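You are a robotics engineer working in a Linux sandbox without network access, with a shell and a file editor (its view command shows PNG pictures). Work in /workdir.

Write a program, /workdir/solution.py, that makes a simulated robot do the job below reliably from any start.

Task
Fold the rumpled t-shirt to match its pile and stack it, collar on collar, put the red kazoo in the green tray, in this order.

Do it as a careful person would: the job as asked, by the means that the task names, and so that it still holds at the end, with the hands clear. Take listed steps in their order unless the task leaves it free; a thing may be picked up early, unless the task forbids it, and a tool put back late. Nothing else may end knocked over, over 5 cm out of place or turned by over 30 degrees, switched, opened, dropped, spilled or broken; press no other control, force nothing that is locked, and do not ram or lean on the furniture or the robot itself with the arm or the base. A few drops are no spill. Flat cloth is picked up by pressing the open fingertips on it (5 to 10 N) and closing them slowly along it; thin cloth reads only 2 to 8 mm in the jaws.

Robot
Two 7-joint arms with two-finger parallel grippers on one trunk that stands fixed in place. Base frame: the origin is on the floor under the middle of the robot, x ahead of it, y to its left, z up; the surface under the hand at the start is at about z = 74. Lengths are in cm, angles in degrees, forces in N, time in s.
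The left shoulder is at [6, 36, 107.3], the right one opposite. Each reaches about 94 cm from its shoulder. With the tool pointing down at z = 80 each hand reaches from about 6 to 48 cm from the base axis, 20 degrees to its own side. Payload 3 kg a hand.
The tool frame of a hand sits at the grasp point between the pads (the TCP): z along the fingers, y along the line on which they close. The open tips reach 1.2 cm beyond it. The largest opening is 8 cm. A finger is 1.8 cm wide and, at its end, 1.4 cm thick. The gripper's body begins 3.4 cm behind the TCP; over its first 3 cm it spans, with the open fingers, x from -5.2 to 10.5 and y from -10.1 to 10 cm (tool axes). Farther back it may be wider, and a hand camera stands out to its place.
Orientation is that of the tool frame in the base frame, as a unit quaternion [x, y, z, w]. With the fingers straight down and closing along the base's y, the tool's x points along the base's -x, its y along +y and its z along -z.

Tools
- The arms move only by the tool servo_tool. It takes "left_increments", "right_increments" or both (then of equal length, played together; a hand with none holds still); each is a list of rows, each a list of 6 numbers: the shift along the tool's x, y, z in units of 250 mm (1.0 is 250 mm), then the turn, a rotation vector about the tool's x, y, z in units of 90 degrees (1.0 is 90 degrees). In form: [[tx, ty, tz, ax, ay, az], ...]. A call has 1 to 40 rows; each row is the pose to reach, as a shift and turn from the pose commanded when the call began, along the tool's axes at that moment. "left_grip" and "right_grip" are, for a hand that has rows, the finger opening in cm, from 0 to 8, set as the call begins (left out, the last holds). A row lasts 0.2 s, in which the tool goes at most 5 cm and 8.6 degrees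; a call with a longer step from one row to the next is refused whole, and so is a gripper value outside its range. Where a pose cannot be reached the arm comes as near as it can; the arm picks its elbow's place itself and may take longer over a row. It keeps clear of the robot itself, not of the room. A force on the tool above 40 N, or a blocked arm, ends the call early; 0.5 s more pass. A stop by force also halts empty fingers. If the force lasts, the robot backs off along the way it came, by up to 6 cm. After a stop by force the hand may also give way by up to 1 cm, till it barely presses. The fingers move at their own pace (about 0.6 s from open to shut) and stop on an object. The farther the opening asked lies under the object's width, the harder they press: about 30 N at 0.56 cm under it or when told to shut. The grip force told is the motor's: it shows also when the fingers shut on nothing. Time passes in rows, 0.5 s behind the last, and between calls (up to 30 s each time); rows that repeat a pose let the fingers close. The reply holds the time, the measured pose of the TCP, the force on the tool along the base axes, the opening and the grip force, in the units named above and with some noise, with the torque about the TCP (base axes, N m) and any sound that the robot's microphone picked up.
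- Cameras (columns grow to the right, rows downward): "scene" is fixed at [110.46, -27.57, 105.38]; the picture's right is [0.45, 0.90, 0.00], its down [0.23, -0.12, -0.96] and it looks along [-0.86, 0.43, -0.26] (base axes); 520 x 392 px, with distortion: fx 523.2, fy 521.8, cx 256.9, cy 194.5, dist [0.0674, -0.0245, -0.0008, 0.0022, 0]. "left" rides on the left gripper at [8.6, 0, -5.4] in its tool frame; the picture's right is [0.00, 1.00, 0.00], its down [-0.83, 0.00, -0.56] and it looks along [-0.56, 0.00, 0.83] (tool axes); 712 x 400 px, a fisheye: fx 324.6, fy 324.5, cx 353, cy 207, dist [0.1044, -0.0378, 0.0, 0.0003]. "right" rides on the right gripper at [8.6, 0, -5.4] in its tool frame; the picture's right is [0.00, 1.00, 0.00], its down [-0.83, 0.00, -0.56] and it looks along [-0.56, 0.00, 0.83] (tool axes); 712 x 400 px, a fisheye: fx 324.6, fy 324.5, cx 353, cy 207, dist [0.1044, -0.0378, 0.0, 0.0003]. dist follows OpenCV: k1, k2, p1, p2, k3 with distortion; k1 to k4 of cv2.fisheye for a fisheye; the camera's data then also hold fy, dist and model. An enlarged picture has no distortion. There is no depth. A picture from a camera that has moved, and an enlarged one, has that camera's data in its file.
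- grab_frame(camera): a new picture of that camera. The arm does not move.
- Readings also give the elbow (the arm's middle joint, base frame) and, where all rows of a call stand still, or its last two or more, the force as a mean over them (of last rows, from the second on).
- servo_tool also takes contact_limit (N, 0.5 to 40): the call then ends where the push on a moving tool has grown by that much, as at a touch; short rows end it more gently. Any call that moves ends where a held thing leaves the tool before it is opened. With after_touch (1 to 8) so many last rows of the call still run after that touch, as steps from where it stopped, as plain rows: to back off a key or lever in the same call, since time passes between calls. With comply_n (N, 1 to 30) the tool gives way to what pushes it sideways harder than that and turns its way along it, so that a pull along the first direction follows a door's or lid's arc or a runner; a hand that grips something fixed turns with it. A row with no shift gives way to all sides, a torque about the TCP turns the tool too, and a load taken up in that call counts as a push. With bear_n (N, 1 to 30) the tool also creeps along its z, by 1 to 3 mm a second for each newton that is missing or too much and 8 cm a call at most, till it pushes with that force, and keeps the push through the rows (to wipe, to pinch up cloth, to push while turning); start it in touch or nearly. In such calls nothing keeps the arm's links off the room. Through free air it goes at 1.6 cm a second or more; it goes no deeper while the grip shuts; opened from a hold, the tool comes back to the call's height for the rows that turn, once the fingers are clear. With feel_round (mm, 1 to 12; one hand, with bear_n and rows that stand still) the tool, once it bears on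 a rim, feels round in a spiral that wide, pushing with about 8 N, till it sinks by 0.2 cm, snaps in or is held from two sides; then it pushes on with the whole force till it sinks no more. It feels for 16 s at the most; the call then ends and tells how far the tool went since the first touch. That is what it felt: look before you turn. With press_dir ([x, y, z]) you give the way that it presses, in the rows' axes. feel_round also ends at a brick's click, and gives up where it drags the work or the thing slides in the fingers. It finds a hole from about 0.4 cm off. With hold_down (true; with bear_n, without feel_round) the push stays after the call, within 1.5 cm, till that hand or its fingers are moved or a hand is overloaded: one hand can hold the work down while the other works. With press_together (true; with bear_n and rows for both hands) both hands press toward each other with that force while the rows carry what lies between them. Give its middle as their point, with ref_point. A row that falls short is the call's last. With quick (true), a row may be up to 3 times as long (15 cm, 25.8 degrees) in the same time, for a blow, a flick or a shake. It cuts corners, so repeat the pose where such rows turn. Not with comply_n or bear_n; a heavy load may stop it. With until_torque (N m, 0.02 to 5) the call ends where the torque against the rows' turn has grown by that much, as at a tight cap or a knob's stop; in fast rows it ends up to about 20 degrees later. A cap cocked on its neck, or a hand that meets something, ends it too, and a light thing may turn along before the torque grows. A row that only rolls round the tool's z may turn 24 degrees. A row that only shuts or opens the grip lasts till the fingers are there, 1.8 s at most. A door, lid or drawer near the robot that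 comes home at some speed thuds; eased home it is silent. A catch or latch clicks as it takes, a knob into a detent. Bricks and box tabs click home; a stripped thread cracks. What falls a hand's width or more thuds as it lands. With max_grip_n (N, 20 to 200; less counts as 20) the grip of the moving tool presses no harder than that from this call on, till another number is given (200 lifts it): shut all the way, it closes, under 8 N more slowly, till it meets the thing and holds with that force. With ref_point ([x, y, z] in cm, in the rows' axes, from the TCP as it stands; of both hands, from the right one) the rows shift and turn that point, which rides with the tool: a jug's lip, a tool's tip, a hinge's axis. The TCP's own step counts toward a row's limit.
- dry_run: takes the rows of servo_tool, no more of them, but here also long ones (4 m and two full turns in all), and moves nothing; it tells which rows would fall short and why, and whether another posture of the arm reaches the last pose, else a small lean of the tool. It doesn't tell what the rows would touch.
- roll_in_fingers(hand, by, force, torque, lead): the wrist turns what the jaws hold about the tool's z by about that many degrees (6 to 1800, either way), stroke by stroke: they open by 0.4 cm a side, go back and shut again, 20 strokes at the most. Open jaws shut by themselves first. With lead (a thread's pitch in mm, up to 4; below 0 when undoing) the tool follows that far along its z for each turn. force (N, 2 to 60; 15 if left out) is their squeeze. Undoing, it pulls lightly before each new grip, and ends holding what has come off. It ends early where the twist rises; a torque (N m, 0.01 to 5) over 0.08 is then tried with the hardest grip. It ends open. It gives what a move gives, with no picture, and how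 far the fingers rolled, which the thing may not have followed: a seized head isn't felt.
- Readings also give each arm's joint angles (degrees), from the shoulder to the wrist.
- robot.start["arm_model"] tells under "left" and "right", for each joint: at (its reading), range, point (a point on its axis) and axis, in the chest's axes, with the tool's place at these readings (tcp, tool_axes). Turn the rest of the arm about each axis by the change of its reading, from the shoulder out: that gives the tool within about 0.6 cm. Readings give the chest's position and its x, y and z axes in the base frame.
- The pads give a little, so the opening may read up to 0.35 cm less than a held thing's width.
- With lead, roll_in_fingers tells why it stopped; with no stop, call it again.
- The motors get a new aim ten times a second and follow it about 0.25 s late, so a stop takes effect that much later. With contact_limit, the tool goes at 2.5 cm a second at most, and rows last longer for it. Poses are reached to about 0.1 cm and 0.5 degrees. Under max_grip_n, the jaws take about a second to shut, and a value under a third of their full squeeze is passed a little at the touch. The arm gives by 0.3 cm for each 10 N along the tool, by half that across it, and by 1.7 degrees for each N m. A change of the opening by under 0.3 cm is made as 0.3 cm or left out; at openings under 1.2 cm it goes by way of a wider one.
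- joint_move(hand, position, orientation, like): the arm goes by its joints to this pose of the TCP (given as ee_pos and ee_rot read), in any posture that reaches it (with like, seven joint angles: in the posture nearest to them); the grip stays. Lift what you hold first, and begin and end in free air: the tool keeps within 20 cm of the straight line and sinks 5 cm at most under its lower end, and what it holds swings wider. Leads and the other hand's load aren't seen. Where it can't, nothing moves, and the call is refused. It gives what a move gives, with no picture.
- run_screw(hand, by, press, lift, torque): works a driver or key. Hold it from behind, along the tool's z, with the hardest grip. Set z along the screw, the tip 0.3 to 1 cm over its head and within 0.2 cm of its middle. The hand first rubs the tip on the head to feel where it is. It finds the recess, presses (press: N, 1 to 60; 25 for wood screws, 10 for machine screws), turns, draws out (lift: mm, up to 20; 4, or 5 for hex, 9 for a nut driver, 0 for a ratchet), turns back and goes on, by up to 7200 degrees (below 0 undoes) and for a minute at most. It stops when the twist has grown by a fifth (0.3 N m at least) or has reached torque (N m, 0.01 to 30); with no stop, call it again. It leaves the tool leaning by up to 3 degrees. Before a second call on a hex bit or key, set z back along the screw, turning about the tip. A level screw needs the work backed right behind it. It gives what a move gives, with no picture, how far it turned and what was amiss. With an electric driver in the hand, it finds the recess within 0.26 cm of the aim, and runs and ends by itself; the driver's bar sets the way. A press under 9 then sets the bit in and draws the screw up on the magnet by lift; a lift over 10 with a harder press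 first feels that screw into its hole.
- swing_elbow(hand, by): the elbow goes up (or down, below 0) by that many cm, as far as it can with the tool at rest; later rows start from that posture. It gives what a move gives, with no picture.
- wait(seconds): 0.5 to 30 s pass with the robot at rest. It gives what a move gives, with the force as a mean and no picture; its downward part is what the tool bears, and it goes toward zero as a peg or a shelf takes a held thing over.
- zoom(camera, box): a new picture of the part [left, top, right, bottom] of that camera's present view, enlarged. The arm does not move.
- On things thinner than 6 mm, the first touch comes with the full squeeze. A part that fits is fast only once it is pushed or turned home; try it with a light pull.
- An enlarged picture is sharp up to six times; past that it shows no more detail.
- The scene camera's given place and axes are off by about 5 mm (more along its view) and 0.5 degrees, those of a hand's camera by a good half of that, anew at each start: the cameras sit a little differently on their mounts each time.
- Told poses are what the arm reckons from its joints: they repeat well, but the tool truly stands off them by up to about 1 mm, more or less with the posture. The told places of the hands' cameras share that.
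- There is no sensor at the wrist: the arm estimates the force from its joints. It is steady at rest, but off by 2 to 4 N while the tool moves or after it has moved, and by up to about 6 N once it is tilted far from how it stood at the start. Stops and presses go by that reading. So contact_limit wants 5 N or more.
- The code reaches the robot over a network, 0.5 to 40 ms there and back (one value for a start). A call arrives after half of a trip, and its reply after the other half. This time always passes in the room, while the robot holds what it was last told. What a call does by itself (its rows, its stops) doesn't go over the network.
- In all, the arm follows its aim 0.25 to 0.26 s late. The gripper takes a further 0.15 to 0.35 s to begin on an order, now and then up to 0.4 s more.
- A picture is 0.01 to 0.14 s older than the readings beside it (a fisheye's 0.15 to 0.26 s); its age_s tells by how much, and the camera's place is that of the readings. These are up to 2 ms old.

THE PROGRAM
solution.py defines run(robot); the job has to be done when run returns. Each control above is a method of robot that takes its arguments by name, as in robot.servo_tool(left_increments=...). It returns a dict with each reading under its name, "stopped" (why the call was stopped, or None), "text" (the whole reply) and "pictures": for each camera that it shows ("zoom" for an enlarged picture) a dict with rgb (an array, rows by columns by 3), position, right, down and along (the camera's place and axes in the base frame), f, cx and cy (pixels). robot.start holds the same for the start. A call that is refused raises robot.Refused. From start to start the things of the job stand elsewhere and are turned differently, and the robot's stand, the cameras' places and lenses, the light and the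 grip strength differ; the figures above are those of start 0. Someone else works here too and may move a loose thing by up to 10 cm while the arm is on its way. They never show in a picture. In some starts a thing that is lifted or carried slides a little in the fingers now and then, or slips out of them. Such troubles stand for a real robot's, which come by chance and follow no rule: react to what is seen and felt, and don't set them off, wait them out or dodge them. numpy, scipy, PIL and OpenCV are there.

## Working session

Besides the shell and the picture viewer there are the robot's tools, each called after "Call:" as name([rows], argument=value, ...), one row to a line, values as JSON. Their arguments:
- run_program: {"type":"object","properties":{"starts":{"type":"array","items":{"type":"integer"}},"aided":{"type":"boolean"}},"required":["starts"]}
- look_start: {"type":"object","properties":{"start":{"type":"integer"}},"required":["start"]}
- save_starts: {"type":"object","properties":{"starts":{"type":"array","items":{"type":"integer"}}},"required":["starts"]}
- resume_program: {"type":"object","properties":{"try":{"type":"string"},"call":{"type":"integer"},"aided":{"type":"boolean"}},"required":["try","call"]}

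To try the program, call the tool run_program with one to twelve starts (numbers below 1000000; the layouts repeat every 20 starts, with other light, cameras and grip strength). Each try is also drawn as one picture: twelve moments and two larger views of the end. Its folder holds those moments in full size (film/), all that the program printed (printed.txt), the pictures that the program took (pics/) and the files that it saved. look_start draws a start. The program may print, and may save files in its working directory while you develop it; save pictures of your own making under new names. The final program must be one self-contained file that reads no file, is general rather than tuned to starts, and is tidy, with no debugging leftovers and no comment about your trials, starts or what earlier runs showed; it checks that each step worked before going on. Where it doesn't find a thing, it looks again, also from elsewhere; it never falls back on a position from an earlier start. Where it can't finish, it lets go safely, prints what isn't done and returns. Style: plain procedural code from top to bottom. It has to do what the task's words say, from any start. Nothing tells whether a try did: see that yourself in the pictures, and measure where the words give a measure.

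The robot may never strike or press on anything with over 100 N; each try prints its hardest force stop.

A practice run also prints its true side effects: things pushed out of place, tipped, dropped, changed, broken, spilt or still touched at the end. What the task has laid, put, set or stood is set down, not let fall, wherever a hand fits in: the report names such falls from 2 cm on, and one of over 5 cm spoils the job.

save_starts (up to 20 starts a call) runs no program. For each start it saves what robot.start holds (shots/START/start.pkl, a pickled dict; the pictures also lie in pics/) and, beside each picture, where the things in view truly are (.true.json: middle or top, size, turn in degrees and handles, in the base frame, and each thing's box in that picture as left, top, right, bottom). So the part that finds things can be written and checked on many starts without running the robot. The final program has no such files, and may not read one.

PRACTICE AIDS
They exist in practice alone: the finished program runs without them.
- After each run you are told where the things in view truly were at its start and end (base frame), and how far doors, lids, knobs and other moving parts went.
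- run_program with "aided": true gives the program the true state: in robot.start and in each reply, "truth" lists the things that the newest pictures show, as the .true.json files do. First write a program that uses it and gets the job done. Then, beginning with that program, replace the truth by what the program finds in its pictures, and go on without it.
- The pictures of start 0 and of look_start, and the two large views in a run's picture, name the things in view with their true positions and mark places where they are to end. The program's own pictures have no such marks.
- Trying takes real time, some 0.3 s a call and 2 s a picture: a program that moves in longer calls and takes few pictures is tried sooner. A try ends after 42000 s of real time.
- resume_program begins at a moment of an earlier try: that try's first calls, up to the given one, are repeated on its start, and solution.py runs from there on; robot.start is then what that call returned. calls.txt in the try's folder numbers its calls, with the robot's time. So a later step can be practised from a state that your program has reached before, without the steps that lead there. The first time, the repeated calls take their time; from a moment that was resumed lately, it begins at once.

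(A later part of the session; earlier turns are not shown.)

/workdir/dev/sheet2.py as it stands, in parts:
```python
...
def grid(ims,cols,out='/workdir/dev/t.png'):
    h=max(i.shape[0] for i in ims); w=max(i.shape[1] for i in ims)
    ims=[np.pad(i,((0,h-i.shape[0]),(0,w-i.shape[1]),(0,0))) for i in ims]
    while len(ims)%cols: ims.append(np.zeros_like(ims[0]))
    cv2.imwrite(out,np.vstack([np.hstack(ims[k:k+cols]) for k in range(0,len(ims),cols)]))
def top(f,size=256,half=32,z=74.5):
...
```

Call:
run_program(starts=[0,1,2,3,6,7,9,13,14,16,18,19], aided=true)

```text
start 0: the program ran to its end; ended at 208 s after 93 calls; force stops 0; side effects: none; picture: runs/015_start0/film.png
truly, at the start (base frame, cm): orange t-shirt middle [54.5, -11.5, 76.8], its own corners (two of the hem, then the upper outer ends) [[56.6, -5.3, 74.2], [47.7, -7.8, 74.2], [44.9, -10.6, 74.1], [62.9, -7.5, 74.1]], the middle of its top edge [51.8, -21.4, 74.2], 20% lying open; red kazoo middle [51.7, 24.0, 75.3], turned 79.0 degrees; green tray top [36.9, 21.5, 74.5], turned -88.0 degrees; blue kazoo middle [57.5, 24.2, 75.3], turned -96.0 degrees; green tray middle [36.9, 21.5, 75.2], turned -88.0 degrees; folded orange t-shirt middle [51.6, -49.2, 77.9], turned -99.0 degrees
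truly, at the end (base frame, cm): orange t-shirt middle [51.8, -51.6, 80.1], its own corners (two of the hem, then the upper outer ends) [[61.1, -51.5, 79.9], [58.6, -55.1, 79.8], [53.4, -48.6, 80.4], [56.3, -55.0, 79.8]], the middle of its top edge [62.0, -54.7, 79.0], 27% lying open; red kazoo middle [36.3, 21.3, 75.8], turned 91.0 degrees; green tray top [36.9, 21.5, 74.5], turned -88.0 degrees; folded orange t-shirt middle [51.6, -49.2, 77.9], turned -99.0 degrees; folded orange t-shirt middle [52.1, -49.9, 75.8], turned -102.0 degrees; green tray middle [36.9, 21.5, 75.2], turned -88.0 degrees; shirt board middle [52.2, -49.7, 74.4], turned -100.0 degrees; blue kazoo middle [57.5, 24.2, 75.3], turned -96.0 degrees

start 1: the program ran to its end; ended at 323 s after 136 calls; force stops 0; side effects: none; picture: runs/015_start1/film.png
truly, at the start (base frame, cm): orange t-shirt middle [52.5, -18.2, 76.7], its own corners (two of the hem, then the upper outer ends) [[51.8, -19.0, 74.1], [57.2, -16.9, 74.1], [61.0, -15.5, 74.2], [43.8, -21.3, 74.1]], the middle of its top edge [62.8, -20.9, 74.3], 24% lying open; red kazoo middle [51.0, 24.7, 75.3], turned -112.0 degrees; green tray top [37.0, 21.3, 74.5], turned -69.0 degrees; blue kazoo middle [59.9, 18.5, 75.3], turned -98.0 degrees; green tray middle [37.0, 21.3, 75.2], turned -69.0 degrees
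truly, at the end (base frame, cm): orange t-shirt middle [45.9, -58.2, 80.1], its own corners (two of the hem, then the upper outer ends) [[57.2, -58.0, 79.9], [53.9, -64.6, 80.2], [42.2, -64.7, 79.9], [47.5, -60.7, 81.5]], the middle of its top edge [54.6, -63.2, 80.3], 27% lying open; red kazoo middle [36.8, 21.6, 75.8], turned -64.0 degrees; green tray top [37.0, 21.3, 74.5], turned -69.0 degrees; folded orange t-shirt middle [45.9, -57.4, 77.9], turned -116.0 degrees; green tray middle [37.0, 21.3, 75.2], turned -69.0 degrees; folded orange t-shirt middle [46.2, -58.2, 75.8], turned -118.0 degrees; shirt board middle [46.4, -58.0, 74.4], turned -117.0 degrees; blue kazoo middle [59.9, 18.5, 75.3], turned -98.0 degrees

start 2: the program ran to its end; ended at 387 s after 164 calls; force stops 0; side effects: none; picture: runs/015_start2/film.png
truly, at the start (base frame, cm): orange t-shirt middle [64.8, -31.0, 76.7], its own corners (two of the hem, then the upper outer ends) [[64.9, -30.0, 74.1], [61.8, -34.9, 74.1], [59.5, -38.2, 74.2], [70.0, -23.4, 74.1]], the middle of its top edge [54.9, -34.9, 74.3], 24% lying open; red kazoo middle [59.6, 5.9, 75.3], turned 67.0 degrees; green tray top [45.9, 5.9, 74.5], turned -84.0 degrees; blue kazoo middle [68.5, 4.3, 75.3], turned -120.0 degrees; green tray middle [45.9, 5.9, 75.2], turned -84.0 degrees; folded orange t-shirt middle [56.7, -72.4, 77.9], turned -105.0 degrees; folded orange t-shirt middle [57.2, -73.1, 75.8], turned -107.0 degrees; shirt board middle [57.3, -72.9, 74.4], turned -106.0 degrees
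truly, at the end (base frame, cm): orange t-shirt middle [57.9, -74.9, 80.1], its own corners (two of the hem, then the upper outer ends) [[68.6, -76.9, 79.5], [65.4, -82.8, 79.1], [60.9, -73.6, 80.4], [60.3, -76.3, 80.3]], the middle of its top edge [67.0, -78.9, 79.5], 28% lying open; red kazoo middle [45.9, 6.5, 75.8], turned 94.0 degrees; green tray top [45.9, 5.9, 74.5], turned -84.0 degrees

start 3: the program ran to its end; ended at 349 s after 150 calls; force stops 0; side effects: none; picture: runs/015_start3/film.png
truly, at the start (base frame, cm): orange t-shirt middle [60.0, -7.9, 76.8], its own corners (two of the hem, then the upper outer ends) [[66.3, -9.8, 74.2], [63.5, -1.1, 74.2], [60.5, 1.7, 74.1], [64.3, -16.2, 74.1]], the middle of its top edge [50.1, -5.7, 74.2], 20% lying open; red kazoo middle [57.5, 30.3, 75.3], turned -99.0 degrees; green tray top [43.8, 30.3, 74.5], turned -85.0 degrees; green tray middle [43.8, 30.3, 75.2], turned -85.0 degrees; blue kazoo middle [64.6, 28.7, 75.3], turned -100.0 degrees; folded orange t-shirt middle [56.6, -37.3, 77.9], turned -86.0 degrees; folded orange t-shirt middle [57.2, -37.8, 75.8], turned -89.0 degrees; shirt board middle [57.3, -37.6, 74.4], turned -88.0 degrees
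truly, at the end (base frame, cm): orange t-shirt middle [50.7, -0.9, 74.4], its own corners (two of the hem, then the upper outer ends) [[58.0, -24.6, 74.2], [34.3, -18.7, 75.7], [31.8, 15.5, 75.4], [76.6, 2.0, 74.2]], the middle of its top edge [56.6, 17.6, 74.2], 94% lying open; red kazoo middle [57.5, 30.3, 75.3], turned -99.0 degrees; green tray top [43.8, 30.3, 74.5], turned -85.0 degrees; folded orange t-shirt middle [56.6, -37.3, 77.9], turned -86.0 degrees; green tray middle [43.8, 30.3, 75.2], turned -85.0 degrees; folded orange t-shirt middle [57.2, -37.8, 75.8], turned -89.0 degrees; shirt board middle [57.3, -37.6, 74.4], turned -88.0 degrees; blue kazoo middle [64.6, 28.7, 75.3], turned -100.0 degrees

start 6: the program ran to its end; ended at 411 s after 186 calls; force stops 4, the hardest at 40 N; side effects: none; picture: runs/015_start6/film.png
truly, at the start (base frame, cm): orange t-shirt middle [58.1, -6.9, 76.8], its own corners (two of the hem, then the upper outer ends) [[52.4, -3.6, 74.2], [53.2, -12.8, 74.2], [55.5, -16.1, 74.1], [55.8, 2.2, 74.1]], the middle of its top edge [67.3, -11.3, 74.2], 21% lying open; red kazoo middle [55.2, 25.4, 75.3], turned -68.0 degrees; green tray top [40.5, 25.1, 74.5], turned -94.0 degrees; green tray middle [40.5, 25.1, 75.2], turned -94.0 degrees; folded orange t-shirt middle [56.6, -37.9, 77.9], turned -74.0 degrees; blue kazoo middle [63.6, 31.3, 75.3], turned -79.0 degrees; folded orange t-shirt middle [57.3, -38.3, 75.8], turned -76.0 degrees; shirt board middle [57.3, -38.1, 74.4], turned -75.0 degrees
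truly, at the end (base frame, cm): orange t-shirt middle [56.8, -37.8, 80.0], its own corners (two of the hem, then the upper outer ends) [[61.8, -23.2, 75.7], [67.9, -41.5, 79.7], [59.4, -47.0, 80.5], [59.1, -39.8, 79.5]], the middle of its top edge [67.0, -36.2, 79.5], 30% lying open; red kazoo middle [40.5, 25.5, 75.8], turned -94.0 degrees; green tray top [40.5, 25.1, 74.5], turned -94.0 degrees; folded orange t-shirt middle [56.6, -37.9, 77.9], turned -74.0 degrees; green tray middle [40.5, 25.1, 75.2], turned -94.0 degrees; folded orange t-shirt middle [57.3, -38.3, 75.8], turned -76.0 degrees; shirt board middle [57.3, -38.1, 74.4], turned -75.0 degrees; blue kazoo middle [63.6, 31.3, 75.3], turned -79.0 degrees

start 7: the program ran to its end; ended at 276 s after 118 calls; force stops 0; side effects: none; picture: runs/015_start7/film.png
truly, at the start (base frame, cm): orange t-shirt middle [53.3, -16.7, 76.8], its own corners (two of the hem, then the upper outer ends) [[48.4, -12.3, 74.2], [47.2, -21.4, 74.2], [48.7, -25.1, 74.1], [53.0, -7.4, 74.1]], the middle of its top edge [61.3, -23.0, 74.2], 20% lying open; red kazoo middle [50.5, 21.0, 75.3], turned -90.0 degrees; green tray top [40.0, 15.1, 74.5], turned -76.0 degrees; blue kazoo middle [57.1, 16.9, 75.3], turned -97.0 degrees; green tray middle [40.0, 15.1, 75.2], turned -76.0 degrees; folded orange t-shirt middle [46.6, -49.6, 77.9], turned -58.0 degrees; folded orange t-shirt middle [47.4, -49.7, 75.8], turned -61.0 degrees; shirt board middle [47.4, -49.5, 74.4], turned -59.0 degrees
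truly, at the end (base frame, cm): orange t-shirt middle [61.9, -13.1, 74.6], its own corners (two of the hem, then the upper outer ends) [[86.1, -16.6, 74.2], [72.5, -33.6, 74.2], [38.0, -25.4, 74.6], [67.1, 9.2, 76.5]], the middle of its top edge [47.0, -1.6, 74.2], 81% lying open; red kazoo middle [50.5, 21.0, 75.3], turned -90.0 degrees; green tray top [39.1, 18.3, 74.5], turned -76.0 degrees; folded orange t-shirt middle [46.6, -49.6, 77.9], turned -58.0 degrees; folded orange t-shirt middle [47.4, -49.7, 75.8], turned -61.0 degrees; shirt board middle [47.4, -49.5, 74.4], turned -59.0 degrees; green tray middle [39.1, 18.3, 75.2], turned -76.0 degrees; blue kazoo middle [57.2, 16.9, 75.3], turned -96.0 degrees

start 9: the program ran to its end; ended at 182 s after 88 calls; force stops 0; side effects: none; picture: runs/015_start9/film.png
truly, at the start (base frame, cm): orange t-shirt middle [50.2, -6.3, 76.7], its own corners (two of the hem, then the upper outer ends) [[50.5, -5.3, 74.1], [46.2, -9.2, 74.1], [43.2, -11.9, 74.2], [57.1, -0.2, 74.1]], the middle of its top edge [39.5, -7.5, 74.3], 24% lying open; red kazoo middle [44.9, 26.8, 75.3], turned -70.0 degrees; green tray top [32.0, 22.8, 74.5], turned -71.0 degrees; blue kazoo middle [54.5, 28.2, 75.3], turned -83.0 degrees; folded orange t-shirt middle [42.3, -36.2, 77.9], turned -72.0 degrees; folded orange t-shirt middle [43.0, -36.5, 75.8], turned -74.0 degrees; shirt board middle [43.0, -36.3, 74.4], turned -73.0 degrees; yellow mailer left inner wall middle [66.5, 43.6, 64.3], turned to 0.0 degrees (shut 90.0, open 0.0); green tray middle [32.0, 22.8, 75.2], turned -71.0 degrees
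truly, at the end (base frame, cm): orange t-shirt middle [41.0, -37.2, 80.2], its own corners (two of the hem, then the upper outer ends) [[48.9, -34.0, 79.9], [48.0, -39.0, 79.8], [42.5, -33.4, 80.5], [44.7, -39.7, 79.8]], the middle of its top edge [52.5, -34.9, 79.1], 28% lying open; red kazoo middle [31.5, 23.1, 75.8], turned -70.0 degrees; green tray top [32.0, 22.9, 74.5], turned -71.0 degrees; folded orange t-shirt middle [41.9, -37.0, 77.9], turned -73.0 degrees; folded orange t-shirt middle [42.9, -36.9, 75.8], turned -75.0 degrees; shirt board middle [43.0, -36.3, 74.4], turned -73.0 degrees; blue kazoo middle [54.5, 28.2, 75.3], turned -83.0 degrees; green tray middle [32.0, 22.9, 75.2], turned -71.0 degrees
truly, parts that move: yellow mailer left inner wall turns from 90 (shut) to 0 (open) degrees: 0 at the start, 0 to 0 on the way, 0 at the end

start 13: the program ran to its end; ended at 202 s after 88 calls; force stops 0; side effects: none; picture: runs/015_start13/film.png
truly, at the start (base frame, cm): orange t-shirt middle [60.6, -18.1, 76.7], its own corners (two of the hem, then the upper outer ends) [[61.7, -18.0, 74.1], [56.3, -15.7, 74.1], [52.6, -14.0, 74.2], [69.0, -21.9, 74.1]], the middle of its top edge [55.1, -8.9, 74.3], 24% lying open; red kazoo middle [54.1, 19.2, 75.3], turned -84.0 degrees; green tray top [42.9, 15.6, 74.5], turned -74.0 degrees; blue kazoo middle [64.3, 18.8, 75.3], turned -86.0 degrees; folded orange t-shirt middle [52.2, -52.2, 77.9], turned -52.0 degrees; folded orange t-shirt middle [53.0, -52.3, 75.8], turned -55.0 degrees; green tray middle [42.9, 15.6, 75.2], turned -74.0 degrees; shirt board middle [53.0, -52.1, 74.4], turned -53.0 degrees
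truly, at the end (base frame, cm): orange t-shirt middle [49.4, -51.9, 80.1], its own corners (two of the hem, then the upper outer ends) [[52.5, -45.4, 79.7], [57.2, -53.5, 79.9], [48.5, -48.3, 79.8], [55.3, -48.7, 79.5]], the middle of its top edge [59.9, -43.8, 79.1], 31% lying open; red kazoo middle [42.7, 16.2, 75.8], turned -73.0 degrees; green tray top [42.5, 16.2, 74.5], turned -73.0 degrees; folded orange t-shirt middle [52.2, -52.3, 77.9], turned -52.0 degrees; folded orange t-shirt middle [53.0, -52.3, 75.8], turned -55.0 degrees; shirt board middle [53.0, -52.1, 74.4], turned -53.0 degrees; green tray middle [42.5, 16.2, 75.2], turned -73.0 degrees

start 14: the program ran to its end; ended at 286 s after 123 calls; force stops 0; side effects: none; picture: runs/015_start14/film.png
truly, at the start (base frame, cm): orange t-shirt middle [53.1, -6.9, 76.8], its own corners (two of the hem, then the upper outer ends) [[47.1, -4.2, 74.2], [48.7, -13.3, 74.2], [51.3, -16.4, 74.1], [49.9, 1.8, 74.1]], the middle of its top edge [62.6, -10.5, 74.2], 20% lying open; red kazoo middle [48.7, 33.0, 75.3], turned -45.0 degrees; green tray top [36.2, 29.8, 74.5], turned -85.0 degrees; blue kazoo middle [59.2, 30.7, 75.3], turned -96.0 degrees; green tray middle [36.2, 29.8, 75.2], turned -85.0 degrees; folded orange t-shirt middle [46.9, -37.7, 77.9], turned -83.0 degrees; folded orange t-shirt middle [47.6, -38.2, 75.8], turned -86.0 degrees; shirt board middle [47.6, -38.0, 74.4], turned -84.0 degrees
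truly, at the end (base frame, cm): orange t-shirt middle [64.5, 2.5, 75.1], its own corners (two of the hem, then the upper outer ends) [[71.5, -19.3, 74.5], [49.3, -4.0, 74.5], [74.5, 16.4, 77.0], [47.6, -0.4, 74.1]], the middle of its top edge [65.2, 18.6, 74.2], 48% lying open; red kazoo middle [48.7, 33.0, 75.3], turned -45.0 degrees; green tray top [36.2, 29.8, 74.5], turned -85.0 degrees; folded orange t-shirt middle [46.9, -37.7, 77.9], turned -83.0 degrees; folded orange t-shirt middle [47.6, -38.2, 75.8], turned -86.0 degrees; green tray middle [36.2, 29.8, 75.2], turned -85.0 degrees; shirt board middle [47.6, -38.0, 74.4], turned -84.0 degrees; blue kazoo middle [59.2, 30.7, 75.3], turned -96.0 degrees

start 16: the program ran to its end; ended at 256 s after 105 calls; force stops 0; side effects: none; picture: runs/015_start16/film.png
truly, at the start (base frame, cm): orange t-shirt middle [55.1, -22.3, 76.8], its own corners (two of the hem, then the upper outer ends) [[61.4, -20.5, 74.2], [54.3, -14.7, 74.2], [50.3, -13.9, 74.1], [63.1, -27.0, 74.1]], the middle of its top edge [45.5, -25.8, 74.2], 20% lying open; red kazoo middle [49.1, 12.0, 75.3], turned -116.0 degrees; green tray top [36.2, 16.2, 74.5], turned -97.0 degrees; blue kazoo middle [58.4, 16.3, 75.3], turned -81.0 degrees; green tray middle [36.2, 16.2, 75.2], turned -97.0 degrees; folded orange t-shirt middle [48.8, -59.1, 77.9], turned -111.0 degrees; folded orange t-shirt middle [49.2, -59.9, 75.8], turned -113.0 degrees; shirt board middle [49.3, -59.7, 74.4], turned -112.0 degrees
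truly, at the end (base frame, cm): orange t-shirt middle [49.0, -60.1, 80.1], its own corners (two of the hem, then the upper outer ends) [[55.9, -61.1, 79.5], [53.5, -66.6, 80.2], [50.1, -62.3, 79.9], [53.4, -62.6, 80.0]], the middle of its top edge [58.9, -66.2, 77.7], 31% lying open; red kazoo middle [36.2, 16.0, 75.8], turned -104.0 degrees; green tray top [36.2, 16.2, 74.5], turned -97.0 degrees; folded orange t-shirt middle [48.7, -59.1, 77.9], turned -111.0 degrees; green tray middle [36.2, 16.2, 75.2], turned -97.0 degrees; folded orange t-shirt middle [49.1, -59.9, 75.8], turned -113.0 degrees; shirt board middle [49.3, -59.7, 74.4], turned -112.0 degrees; blue kazoo middle [58.4, 16.3, 75.3], turned -81.0 degrees

start 18: the program ran to its end; ended at 269 s after 127 calls; force stops 1, the hardest at 40 N; side effects: none; picture: runs/015_start18/film.png
truly, at the start (base frame, cm): orange t-shirt middle [53.0, -6.1, 76.7], its own corners (two of the hem, then the upper outer ends) [[52.1, -5.6, 74.1], [55.3, -10.5, 74.1], [57.3, -14.0, 74.2], [48.2, 1.7, 74.1]], the middle of its top edge [52.5, -16.8, 74.3], 24% lying open; red kazoo middle [51.1, 26.0, 75.3], turned 92.0 degrees; green tray top [40.2, 24.2, 74.5], turned -78.0 degrees; green tray middle [40.2, 24.2, 75.2], turned -78.0 degrees; blue kazoo middle [59.9, 28.0, 75.3], turned -97.0 degrees; folded orange t-shirt middle [47.1, -46.0, 77.9], turned -77.0 degrees; folded orange t-shirt middle [47.8, -46.4, 75.8], turned -79.0 degrees
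truly, at the end (base frame, cm): orange t-shirt middle [47.7, -45.8, 80.1], its own corners (two of the hem, then the upper outer ends) [[54.0, -38.8, 79.9], [56.0, -48.8, 79.8], [50.8, -42.4, 79.8], [52.8, -45.8, 79.5]], the middle of its top edge [59.2, -45.5, 78.4], 30% lying open; red kazoo middle [40.0, 25.9, 75.8], turned 107.0 degrees; green tray top [40.2, 24.2, 74.5], turned -78.0 degrees; folded orange t-shirt middle [47.0, -46.1, 77.9], turned -77.0 degrees; folded orange t-shirt middle [47.8, -46.4, 75.8], turned -79.0 degrees; shirt board middle [47.8, -46.2, 74.4], turned -78.0 degrees; green tray middle [40.2, 24.2, 75.2], turned -78.0 degrees; blue kazoo middle [59.9, 28.0, 75.3], turned -97.0 degrees

start 19: the program ran to its end; ended at 203 s after 105 calls; force stops 0; side effects: none; picture: runs/015_start19/film.png
truly, at the start (base frame, cm): orange t-shirt middle [58.3, -16.0, 76.7], its own corners (two of the hem, then the upper outer ends) [[57.5, -15.3, 74.1], [59.7, -20.7, 74.1], [61.0, -24.5, 74.2], [55.1, -7.4, 74.1]], the middle of its top edge [55.7, -26.4, 74.3], 24% lying open; red kazoo middle [56.6, 22.0, 75.3], turned 110.0 degrees; green tray top [43.6, 17.3, 74.5], turned -73.0 degrees; green tray middle [43.6, 17.3, 75.2], turned -73.0 degrees; blue kazoo middle [64.7, 21.5, 75.3], turned -101.0 degrees; folded orange t-shirt middle [52.8, -48.6, 77.9], turned -70.0 degrees; folded orange t-shirt middle [53.6, -48.9, 75.8], turned -72.0 degrees; shirt board middle [53.6, -48.7, 74.4], turned -71.0 degrees
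truly, at the end (base frame, cm): orange t-shirt middle [47.1, -14.3, 75.2], its own corners (two of the hem, then the upper outer ends) [[62.3, -24.8, 74.2], [50.1, -29.4, 74.4], [50.5, 3.2, 74.5], [44.7, -27.3, 74.1]], the middle of its top edge [42.7, -6.4, 74.2], 51% lying open; red kazoo middle [56.6, 22.0, 75.3], turned 110.0 degrees; green tray top [43.6, 17.3, 74.5], turned -73.0 degrees; folded orange t-shirt middle [52.8, -48.6, 77.9], turned -70.0 degrees; folded orange t-shirt middle [53.6, -48.9, 75.8], turned -72.0 degrees; shirt board middle [53.6, -48.7, 74.4], turned -71.0 degrees; green tray middle [43.6, 17.3, 75.2], turned -73.0 degrees; blue kazoo middle [64.7, 21.5, 75.3], turned -101.0 degrees
```

```bash
cd /workdir; for s in 0 1 2 3 6 7 9 13 14 16 18 19; do echo "== $s"; grep -v -E '^\[[0-9]+\] (t|PIC)' runs/015_start$s/log.txt | grep -v -E "lay cost|  side |  way|kazoo \(|   pair|DRY" | sed -E 's/ pile \{.*//; s/\[\[.*\]\]$//; s/overlap/ov/; s/ missing.*//' | cut -c1-170; done
```

```text
== 0
  flat? [99.   5.5 99.  99. ] ov 0.21 front False score 28
  flat? [99.   1.1 99.  99. ] ov 0.22 front False score 30
  flat? [0.1 5.6 0.4 0.9] ov 0.65 front False score 84
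  flat? [0.7 1.2 0.9 2.4] ov 0.93 front False score 139
  first crease excess [ 1.5 -1.2] moved [-0.1 -0.5]
  strip [ 50.8 -31.4] 90.2 42.6 
  packet {'angle': -86.3, 'long': 23.4, 'wide': 18.5, 'label': [-0.1, 0.1], 'middle': [51.9, -24.6]} print -86 end 11.7 fill 0.88
  drag cost 19.9 
  packet {'angle': 157.5, 'long': 23.3, 'wide': 18.5, 'label': [-0.2, 0.0], 'middle': [63.7, -8.6]} print 156 end 11.5 fill 0.89
  drag cost 13.0 
  stacked [ 1.7 -2.3] -1 union [ 23.2  21.3 171.5]
== 1
  flat? [99.   3.7 99.  99. ] ov 0.26 front False score 32
  flat? [ 4.4  1.3 99.  99. ] ov 0.35 front False score 49
  flat? [ 0.2 99.   0.3  8. ] ov 0.42 front False score 59
  flat? [ 8.1 99.   7.3  2.2] ov 0.60 front False score 65
  flat? [ 1.4  1.   4.2 99. ] ov 0.63 front False score 87
  flat? [1.2 2.3 0.6 0.9] ov 0.86 front False score 118
  flat? [0.8 0.5 0.2 1.6] ov 0.95 front False score 151
  first crease excess [ 1.  -0.2] moved [-0.2  0.7]
  strip [62.1  8.9] -99.3 42.9 
  packet {'angle': 74.5, 'long': 22.4, 'wide': 18.2, 'label': [-0.6, 0.3], 'middle': [59.6, 1.8]} print 76 end 11.6 fill 0.92
  drag cost 9.7 
  stacked [ 1.2 -1.1] 4 union [ 22.9  20.1 157.6]
== 2
  flat? [ 8.1 99.   0.2 99. ] ov 0.26 front False score 30
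  flat? [99.   2.6 99.   4.7] ov 0.32 front False score 46
  flat? [ 1.4 99.   0.4  2.6] ov 0.32 front False score 57
  flat? [ 1.3  1.7  3.6 99. ] ov 0.36 front False score 48
  flat? [99.   1.   0.9  0.4] ov 0.66 front True score 113
  flat? [99.   0.3 99.  99. ] ov 0.48 front True score 74
  flat? [99.   1.5  1.8  1.3] ov 0.65 front True score 104
  flat? [0.1 0.9 0.6 0.4] ov 0.96 front False score 153
  first crease excess [0.6 0.4] moved [-0.1 -0.7]
  strip [ 77.8 -42.1] 134.2 42.1 
  shift to [ 44.4 -43. ] 50.0 {'left': array([37.55422649, -7.2       ]), 'right': array([2. , 7.2])}
  strip [ 45.7 -42.1] 49.2 42.9 
  packet {'angle': -135.0, 'long': 21.2, 'wide': 19.4, 'label': [-1.2, 0.5], 'middle': [52.6, -36.1]} print -134 end 11.4 fill 0.91
  drag cost 39.0 
  stacked [ 3.  -2.4] -6 union [ 25.1  22.  158. ]
== 3
  flat? [99.   0.5 99.  99. ] ov 0.19 front False score 27
  flat? [ 1.5 11.   0.3 99. ] ov 0.54 front False score 64
  flat? [99.   1.1  1.8  0.6] ov 0.64 front False score 96
  flat? [4.  0.1 3.1 3.5] ov 0.93 front False score 136
  first crease excess [-0.6 -1.4] moved [-0.7  0.2]
  strip [ 43.  -19.6] 68.5 40.5 
  strip [ 43.  -19.7] 68.7 40.5 
  strip [ 43.  -19.7] 68.6 40.6 
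  strip [ 42.9 -19.7] 68.6 40.5 
  AGAIN
  flat? [10.5 99.   1.8  9.2] ov 0.48 front False score 56
  flat? [ 2.4 99.   0.9  8.6] ov 0.54 front False score 67
  flat? [ 4.1 99.   1.8  2.7] ov 0.55 front False score 79
  flat? [ 5.5 99.   1.9  6.9] ov 0.55 front False score 67
  flat? [3.3 0.5 2.8 5.6] ov 0.93 front True score 157
  flat? [5.1 7.4 2.3 5. ] ov 0.61 front False score 71
Stopped: the shirt could not be spread flat. Not done: fold the t-shirt and stack it on its pile; put the red kazoo in the green tray.
== 6
  flat? [99.   2.2 99.  99. ] ov 0.23 front False score 30
  flat? [ 0.8  3.1  1.5 99. ] ov 0.63 front False score 95
  flat? [2.6 2.8 1.3 1.4] ov 0.82 front True score 112
  flat? [3.3 4.8 2.3 1.4] ov 0.95 front False score 146
  flat? [3.  0.4 2.2 0.9] ov 0.91 front False score 126
  first crease excess [ 0.5 -0.9] moved [-0.9 -0.1]
  strip [49.1 18.7] -73.4 42.8 
  shift to [75.2  6. ] -154.0 {'left': array([2. , 7.2]), 'right': array([38.25919252, -7.2       ])}
  strip [49.2 18.7] -73.4 42.8 
  shift to [75.2  6. ] -154.0 {'left': array([2. , 7.2]), 'right': array([38.28146112, -7.2       ])}
  strip [49.2 18.7] -73.5 42.7 
  shift to [75.2  6. ] -154.0 {'left': array([2. , 7.2]), 'right': array([38.22663734, -7.2       ])}
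  strip [49.1 18.7] -73.6 42.7 
  shift to [75.2  6. ] -154.0 {'left': array([2. , 7.2]), 'right': array([38.2088933, -7.2      ])}
  AGAIN
  flat? [10.9 99.   0.9  8.9] ov 0.52 front False score 59
  flat? [ 4.3 99.   2.6  0.6] ov 0.75 front False score 100
  flat? [5.9 0.6 1.  2.6] ov 0.92 front False score 130
  flat? [4.2 0.7 1.6 1.7] ov 0.93 front False score 135
  first crease excess [-0.4  0.2] moved [-0.8 -0. ]
  MOVED red [53.90496183 25.45      ]
  strip [49.9 19.2] -74.6 42.9 
  shift to [75.2  6. ] -154.0 {'left': array([2. , 7.2]), 'right': array([38.44791673, -7.2       ])}
  strip [74.   7.1] -151.2 43.0 
  packet {'angle': 27.7, 'long': 23.2, 'wide': 20.0, 'label': [-0.2, 0.3], 'middle': [65.5, 3.7]} print 26 end 11.9 fill 0.88
  drag cost 5.2 
  stacked [ 1.4 -0.4] 2 union [23.5 22.3 18.8]
== 7
  flat? [99.   1.8 99.  99. ] ov 0.22 front False score 29
  flat? [ 1.2  2.1  0.3 99. ] ov 0.58 front False score 86
  flat? [1.1 3.5 0.5 0.2] ov 0.95 front True score 166
  flat? [0.9 1.8 2.2 1.7] ov 0.91 front False score 126
  first crease excess [ 1.1 -1.2] moved [-1.  -0.1]
  strip [46.5  8.7] -73.4 41.9 
  AGAIN
  MOVED green [38.44191146 18.80769549]
  flat? [ 9.2 99.   1.2 99. ] ov 0.28 front False score 39
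  flat? [99.   1.3 99.   9.8] ov 0.28 front False score 39
  flat? [99.   0.7  1.3  0.4] ov 0.64 front True score 100
  flat? [1.4 0.6 3.8 0.5] ov 0.91 front False score 124
  AGAIN
Stopped: the shirt could not be folded neatly onto its pile. Not done: fold the t-shirt and stack it on its pile; put the red kazoo in the green tray.
== 9
  flat? [ 4.4 99.   0.6 99. ] ov 0.29 front False score 32
  flat? [0.4 3.7 0.5 0.4] ov 0.66 front False score 88
  flat? [0.2 1.1 0.6 2.7] ov 0.93 front False score 137
  first crease excess [2.1 0.1] moved [-0.1 -0.4]
  strip [ 46.4 -23.7] 81.9 42.9 
  packet {'angle': -96.7, 'long': 24.2, 'wide': 19.2, 'label': [0.3, 0.9], 'middle': [48.6, -17.1]} print -96 end 11.4 fill 0.86
  drag cost 45.9 
  packet {'angle': -128.9, 'long': 24.1, 'wide': 19.2, 'label': [0.3, 0.9], 'middle': [43.6, 3.7]} print -127 end 11.6 fill 0.89
  drag cost 18.1 
  stacked [ 0.6 -0.7] -3 union [24.2 20.2 13.2]
== 13
  flat? [99.   3.8 99.  99. ] ov 0.26 front False score 33
  flat? [ 0.7  2.1  0.7 99. ] ov 0.64 front False score 99
  flat? [2.  1.4 1.5 0.7] ov 0.94 front True score 168
  flat? [3.4 1.3 3.  1.8] ov 0.92 front False score 134
  first crease excess [-0.6  0.6] moved [-0.5 -1. ]
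  strip [45.3  5.8] -68.4 41.8 
  packet {'angle': 111.0, 'long': 23.4, 'wide': 19.8, 'label': [-0.1, 0.0], 'middle': [46.0, 1.5]} print 107 end 8.1 fill 0.88
  drag cost 31.0 
  stacked [-0.1  2.3] 1 union [24.7 22.3 40.1]
== 14
  flat? [99.   1.9 99.  99. ] ov 0.22 front False score 28
  flat? [99.   1.3 99.  99. ] ov 0.22 front False score 30
  flat? [99.   0.8 99.   0.6] ov 0.34 front False score 63
  flat? [ 0.5  7.9  1.6 99. ] ov 0.34 front False score 49
  flat? [99.   9.1  1.1  0.3] ov 0.50 front False score 75
  flat? [0.8 0.1 4.3 2.3] ov 0.94 front True score 158
  flat? [2.4 0.5 0.4 3.1] ov 0.93 front False score 127
  first crease excess [-1.2 -0.4] moved [-0.2  0.1]
  strip [ 47.4 -22.6] 83.5 38.9 
  AGAIN
  flat? [99.  99.   2.3  7.2] ov 0.51 front False score 56
  flat? [ 1.6 99.   0.7  9.4] ov 0.53 front True score 61
  flat? [ 2.3 99.   2.6  9.8] ov 0.53 front False score 59
Stopped: the shirt could not be spread flat. Not done: fold the t-shirt and stack it on its pile; put the red kazoo in the green tray.
== 16
  flat? [99.   1.5 99.  99. ] ov 0.21 front False score 28
  flat? [ 0.8  8.   1.2 99. ] ov 0.60 front False score 75
  flat? [ 0.1  7.5  2.  99. ] ov 0.49 front False score 63
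  flat? [1.5 4.8 0.5 0.8] ov 0.92 front True score 146
  flat? [1.3 2.1 1.4 0.9] ov 0.91 front False score 133
  first crease excess [ 0.6 -0.3] moved [-0.5  0.4]
  strip [41.6  0.7] -68.9 41.5 
  shift to [64.   1.8] -122.0 {'left': array([2. , 7.2]), 'right': array([37.02509789, -7.2       ])}
  strip [63.3  1.7] -121.3 41.7 
  packet {'angle': 60.5, 'long': 22.9, 'wide': 19.3, 'label': [-0.4, -0.0], 'middle': [59.1, -3.1]} print 54 end 9.9 fill 0.89
  drag cost 10.4 
  stacked [ 1.7 -0.5] -4 union [ 24.1  21.7 157.6]
== 18
  flat? [99.  4. 99. 99.] ov 0.26 front False score 32
  flat? [ 8.1  0.2  0.9 99. ] ov 0.70 front False score 82
  flat? [99.   0.8  3.9  0.8] ov 0.82 front False score 107
  flat? [1.1 0.2 0.6 1.7] ov 0.93 front False score 144
  first crease excess [-0.4 -2.1] moved [-1.  -0.5]
  strip [ 48.9 -28.8] 81.3 42.0 
  packet {'angle': -99.9, 'long': 23.5, 'wide': 19.7, 'label': [-0.0, -0.3], 'middle': [50.4, -23.7]} print -96 end 11.0 fill 0.83
  drag cost 18.2 
  packet {'angle': 155.0, 'long': 23.6, 'wide': 19.9, 'label': [0.0, -0.3], 'middle': [55.9, -0.1]} print 160 end 11.9 fill 0.88
  drag cost 7.6 
  stacked [ 1.8 -1.1] 1 union [23.5 21.8 12.5]
== 19
  flat? [99.   0.9 99.  99. ] ov 0.27 front False score 33
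  flat? [ 1.1  5.   6.  99. ] ov 0.46 front False score 54
  flat? [99.  10.9  1.8  1.8] ov 0.50 front False score 60
  flat? [99.   1.9  3.   9.9] ov 0.64 front False score 65
  flat? [ 3.7 99.   3.9  6.3] ov 0.60 front False score 66
  flat? [ 1.9 99.   1.4  7.3] ov 0.70 front False score 77
  flat? [ 4.7 99.   0.8  6.9] ov 0.75 front False score 79
  flat? [ 4.1 99.   0.8  7. ] ov 0.76 front False score 80
  flat? [ 4.9 99.   0.8  7. ] ov 0.76 front False score 80
Stopped: the shirt could not be spread flat. Not done: fold the t-shirt and stack it on its pile; put the red kazoo in the green tray.
```

```bash
cd /workdir; python3 - <<'EOF'
exec(open('dev/sheet2.py').read().split("if __name__")[0])
ims=[]
for s in (0,1,2,6,9,13,16,18):
    fs=sorted(glob.glob(f'runs/015_start{s}/p*.pkl'))
    k=[i for i,f in enumerate(fs) if 'see_stacked' in f][-1]
    ims+=[top(fs[k-1],380,19),top(fs[k],380,19)]
grid(ims,4)
EOF
```

```text
(no output)
```

View /workdir/dev/t.png

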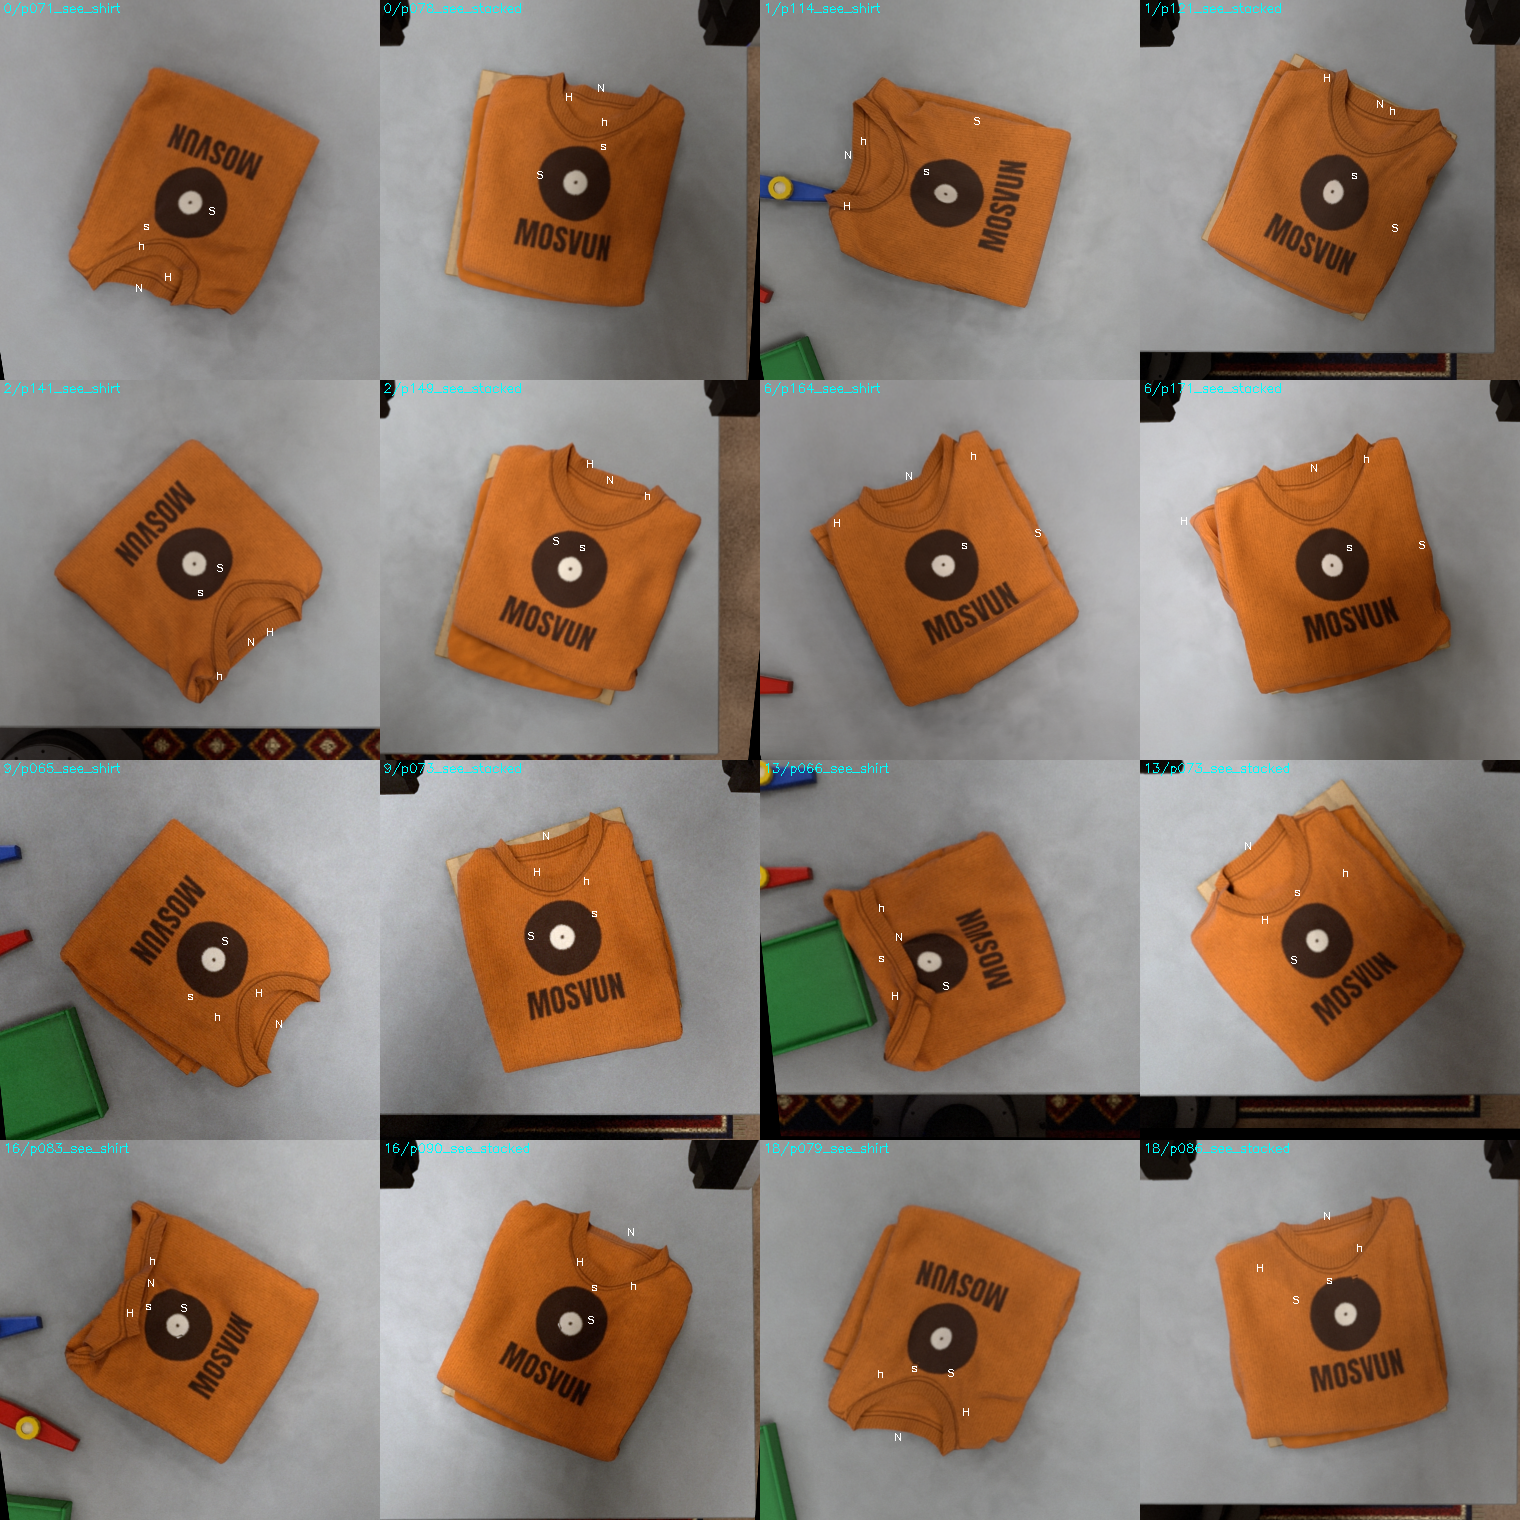

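```bash
cd /workdir; python3 dev/sheet2.py 015 3,19 see_shirt 7 230 32; cp dev/t.png dev/t2.png; python3 dev/sheet2.py 015 7,14 see_shirt 6 265 32
```

```text
(no output)
```

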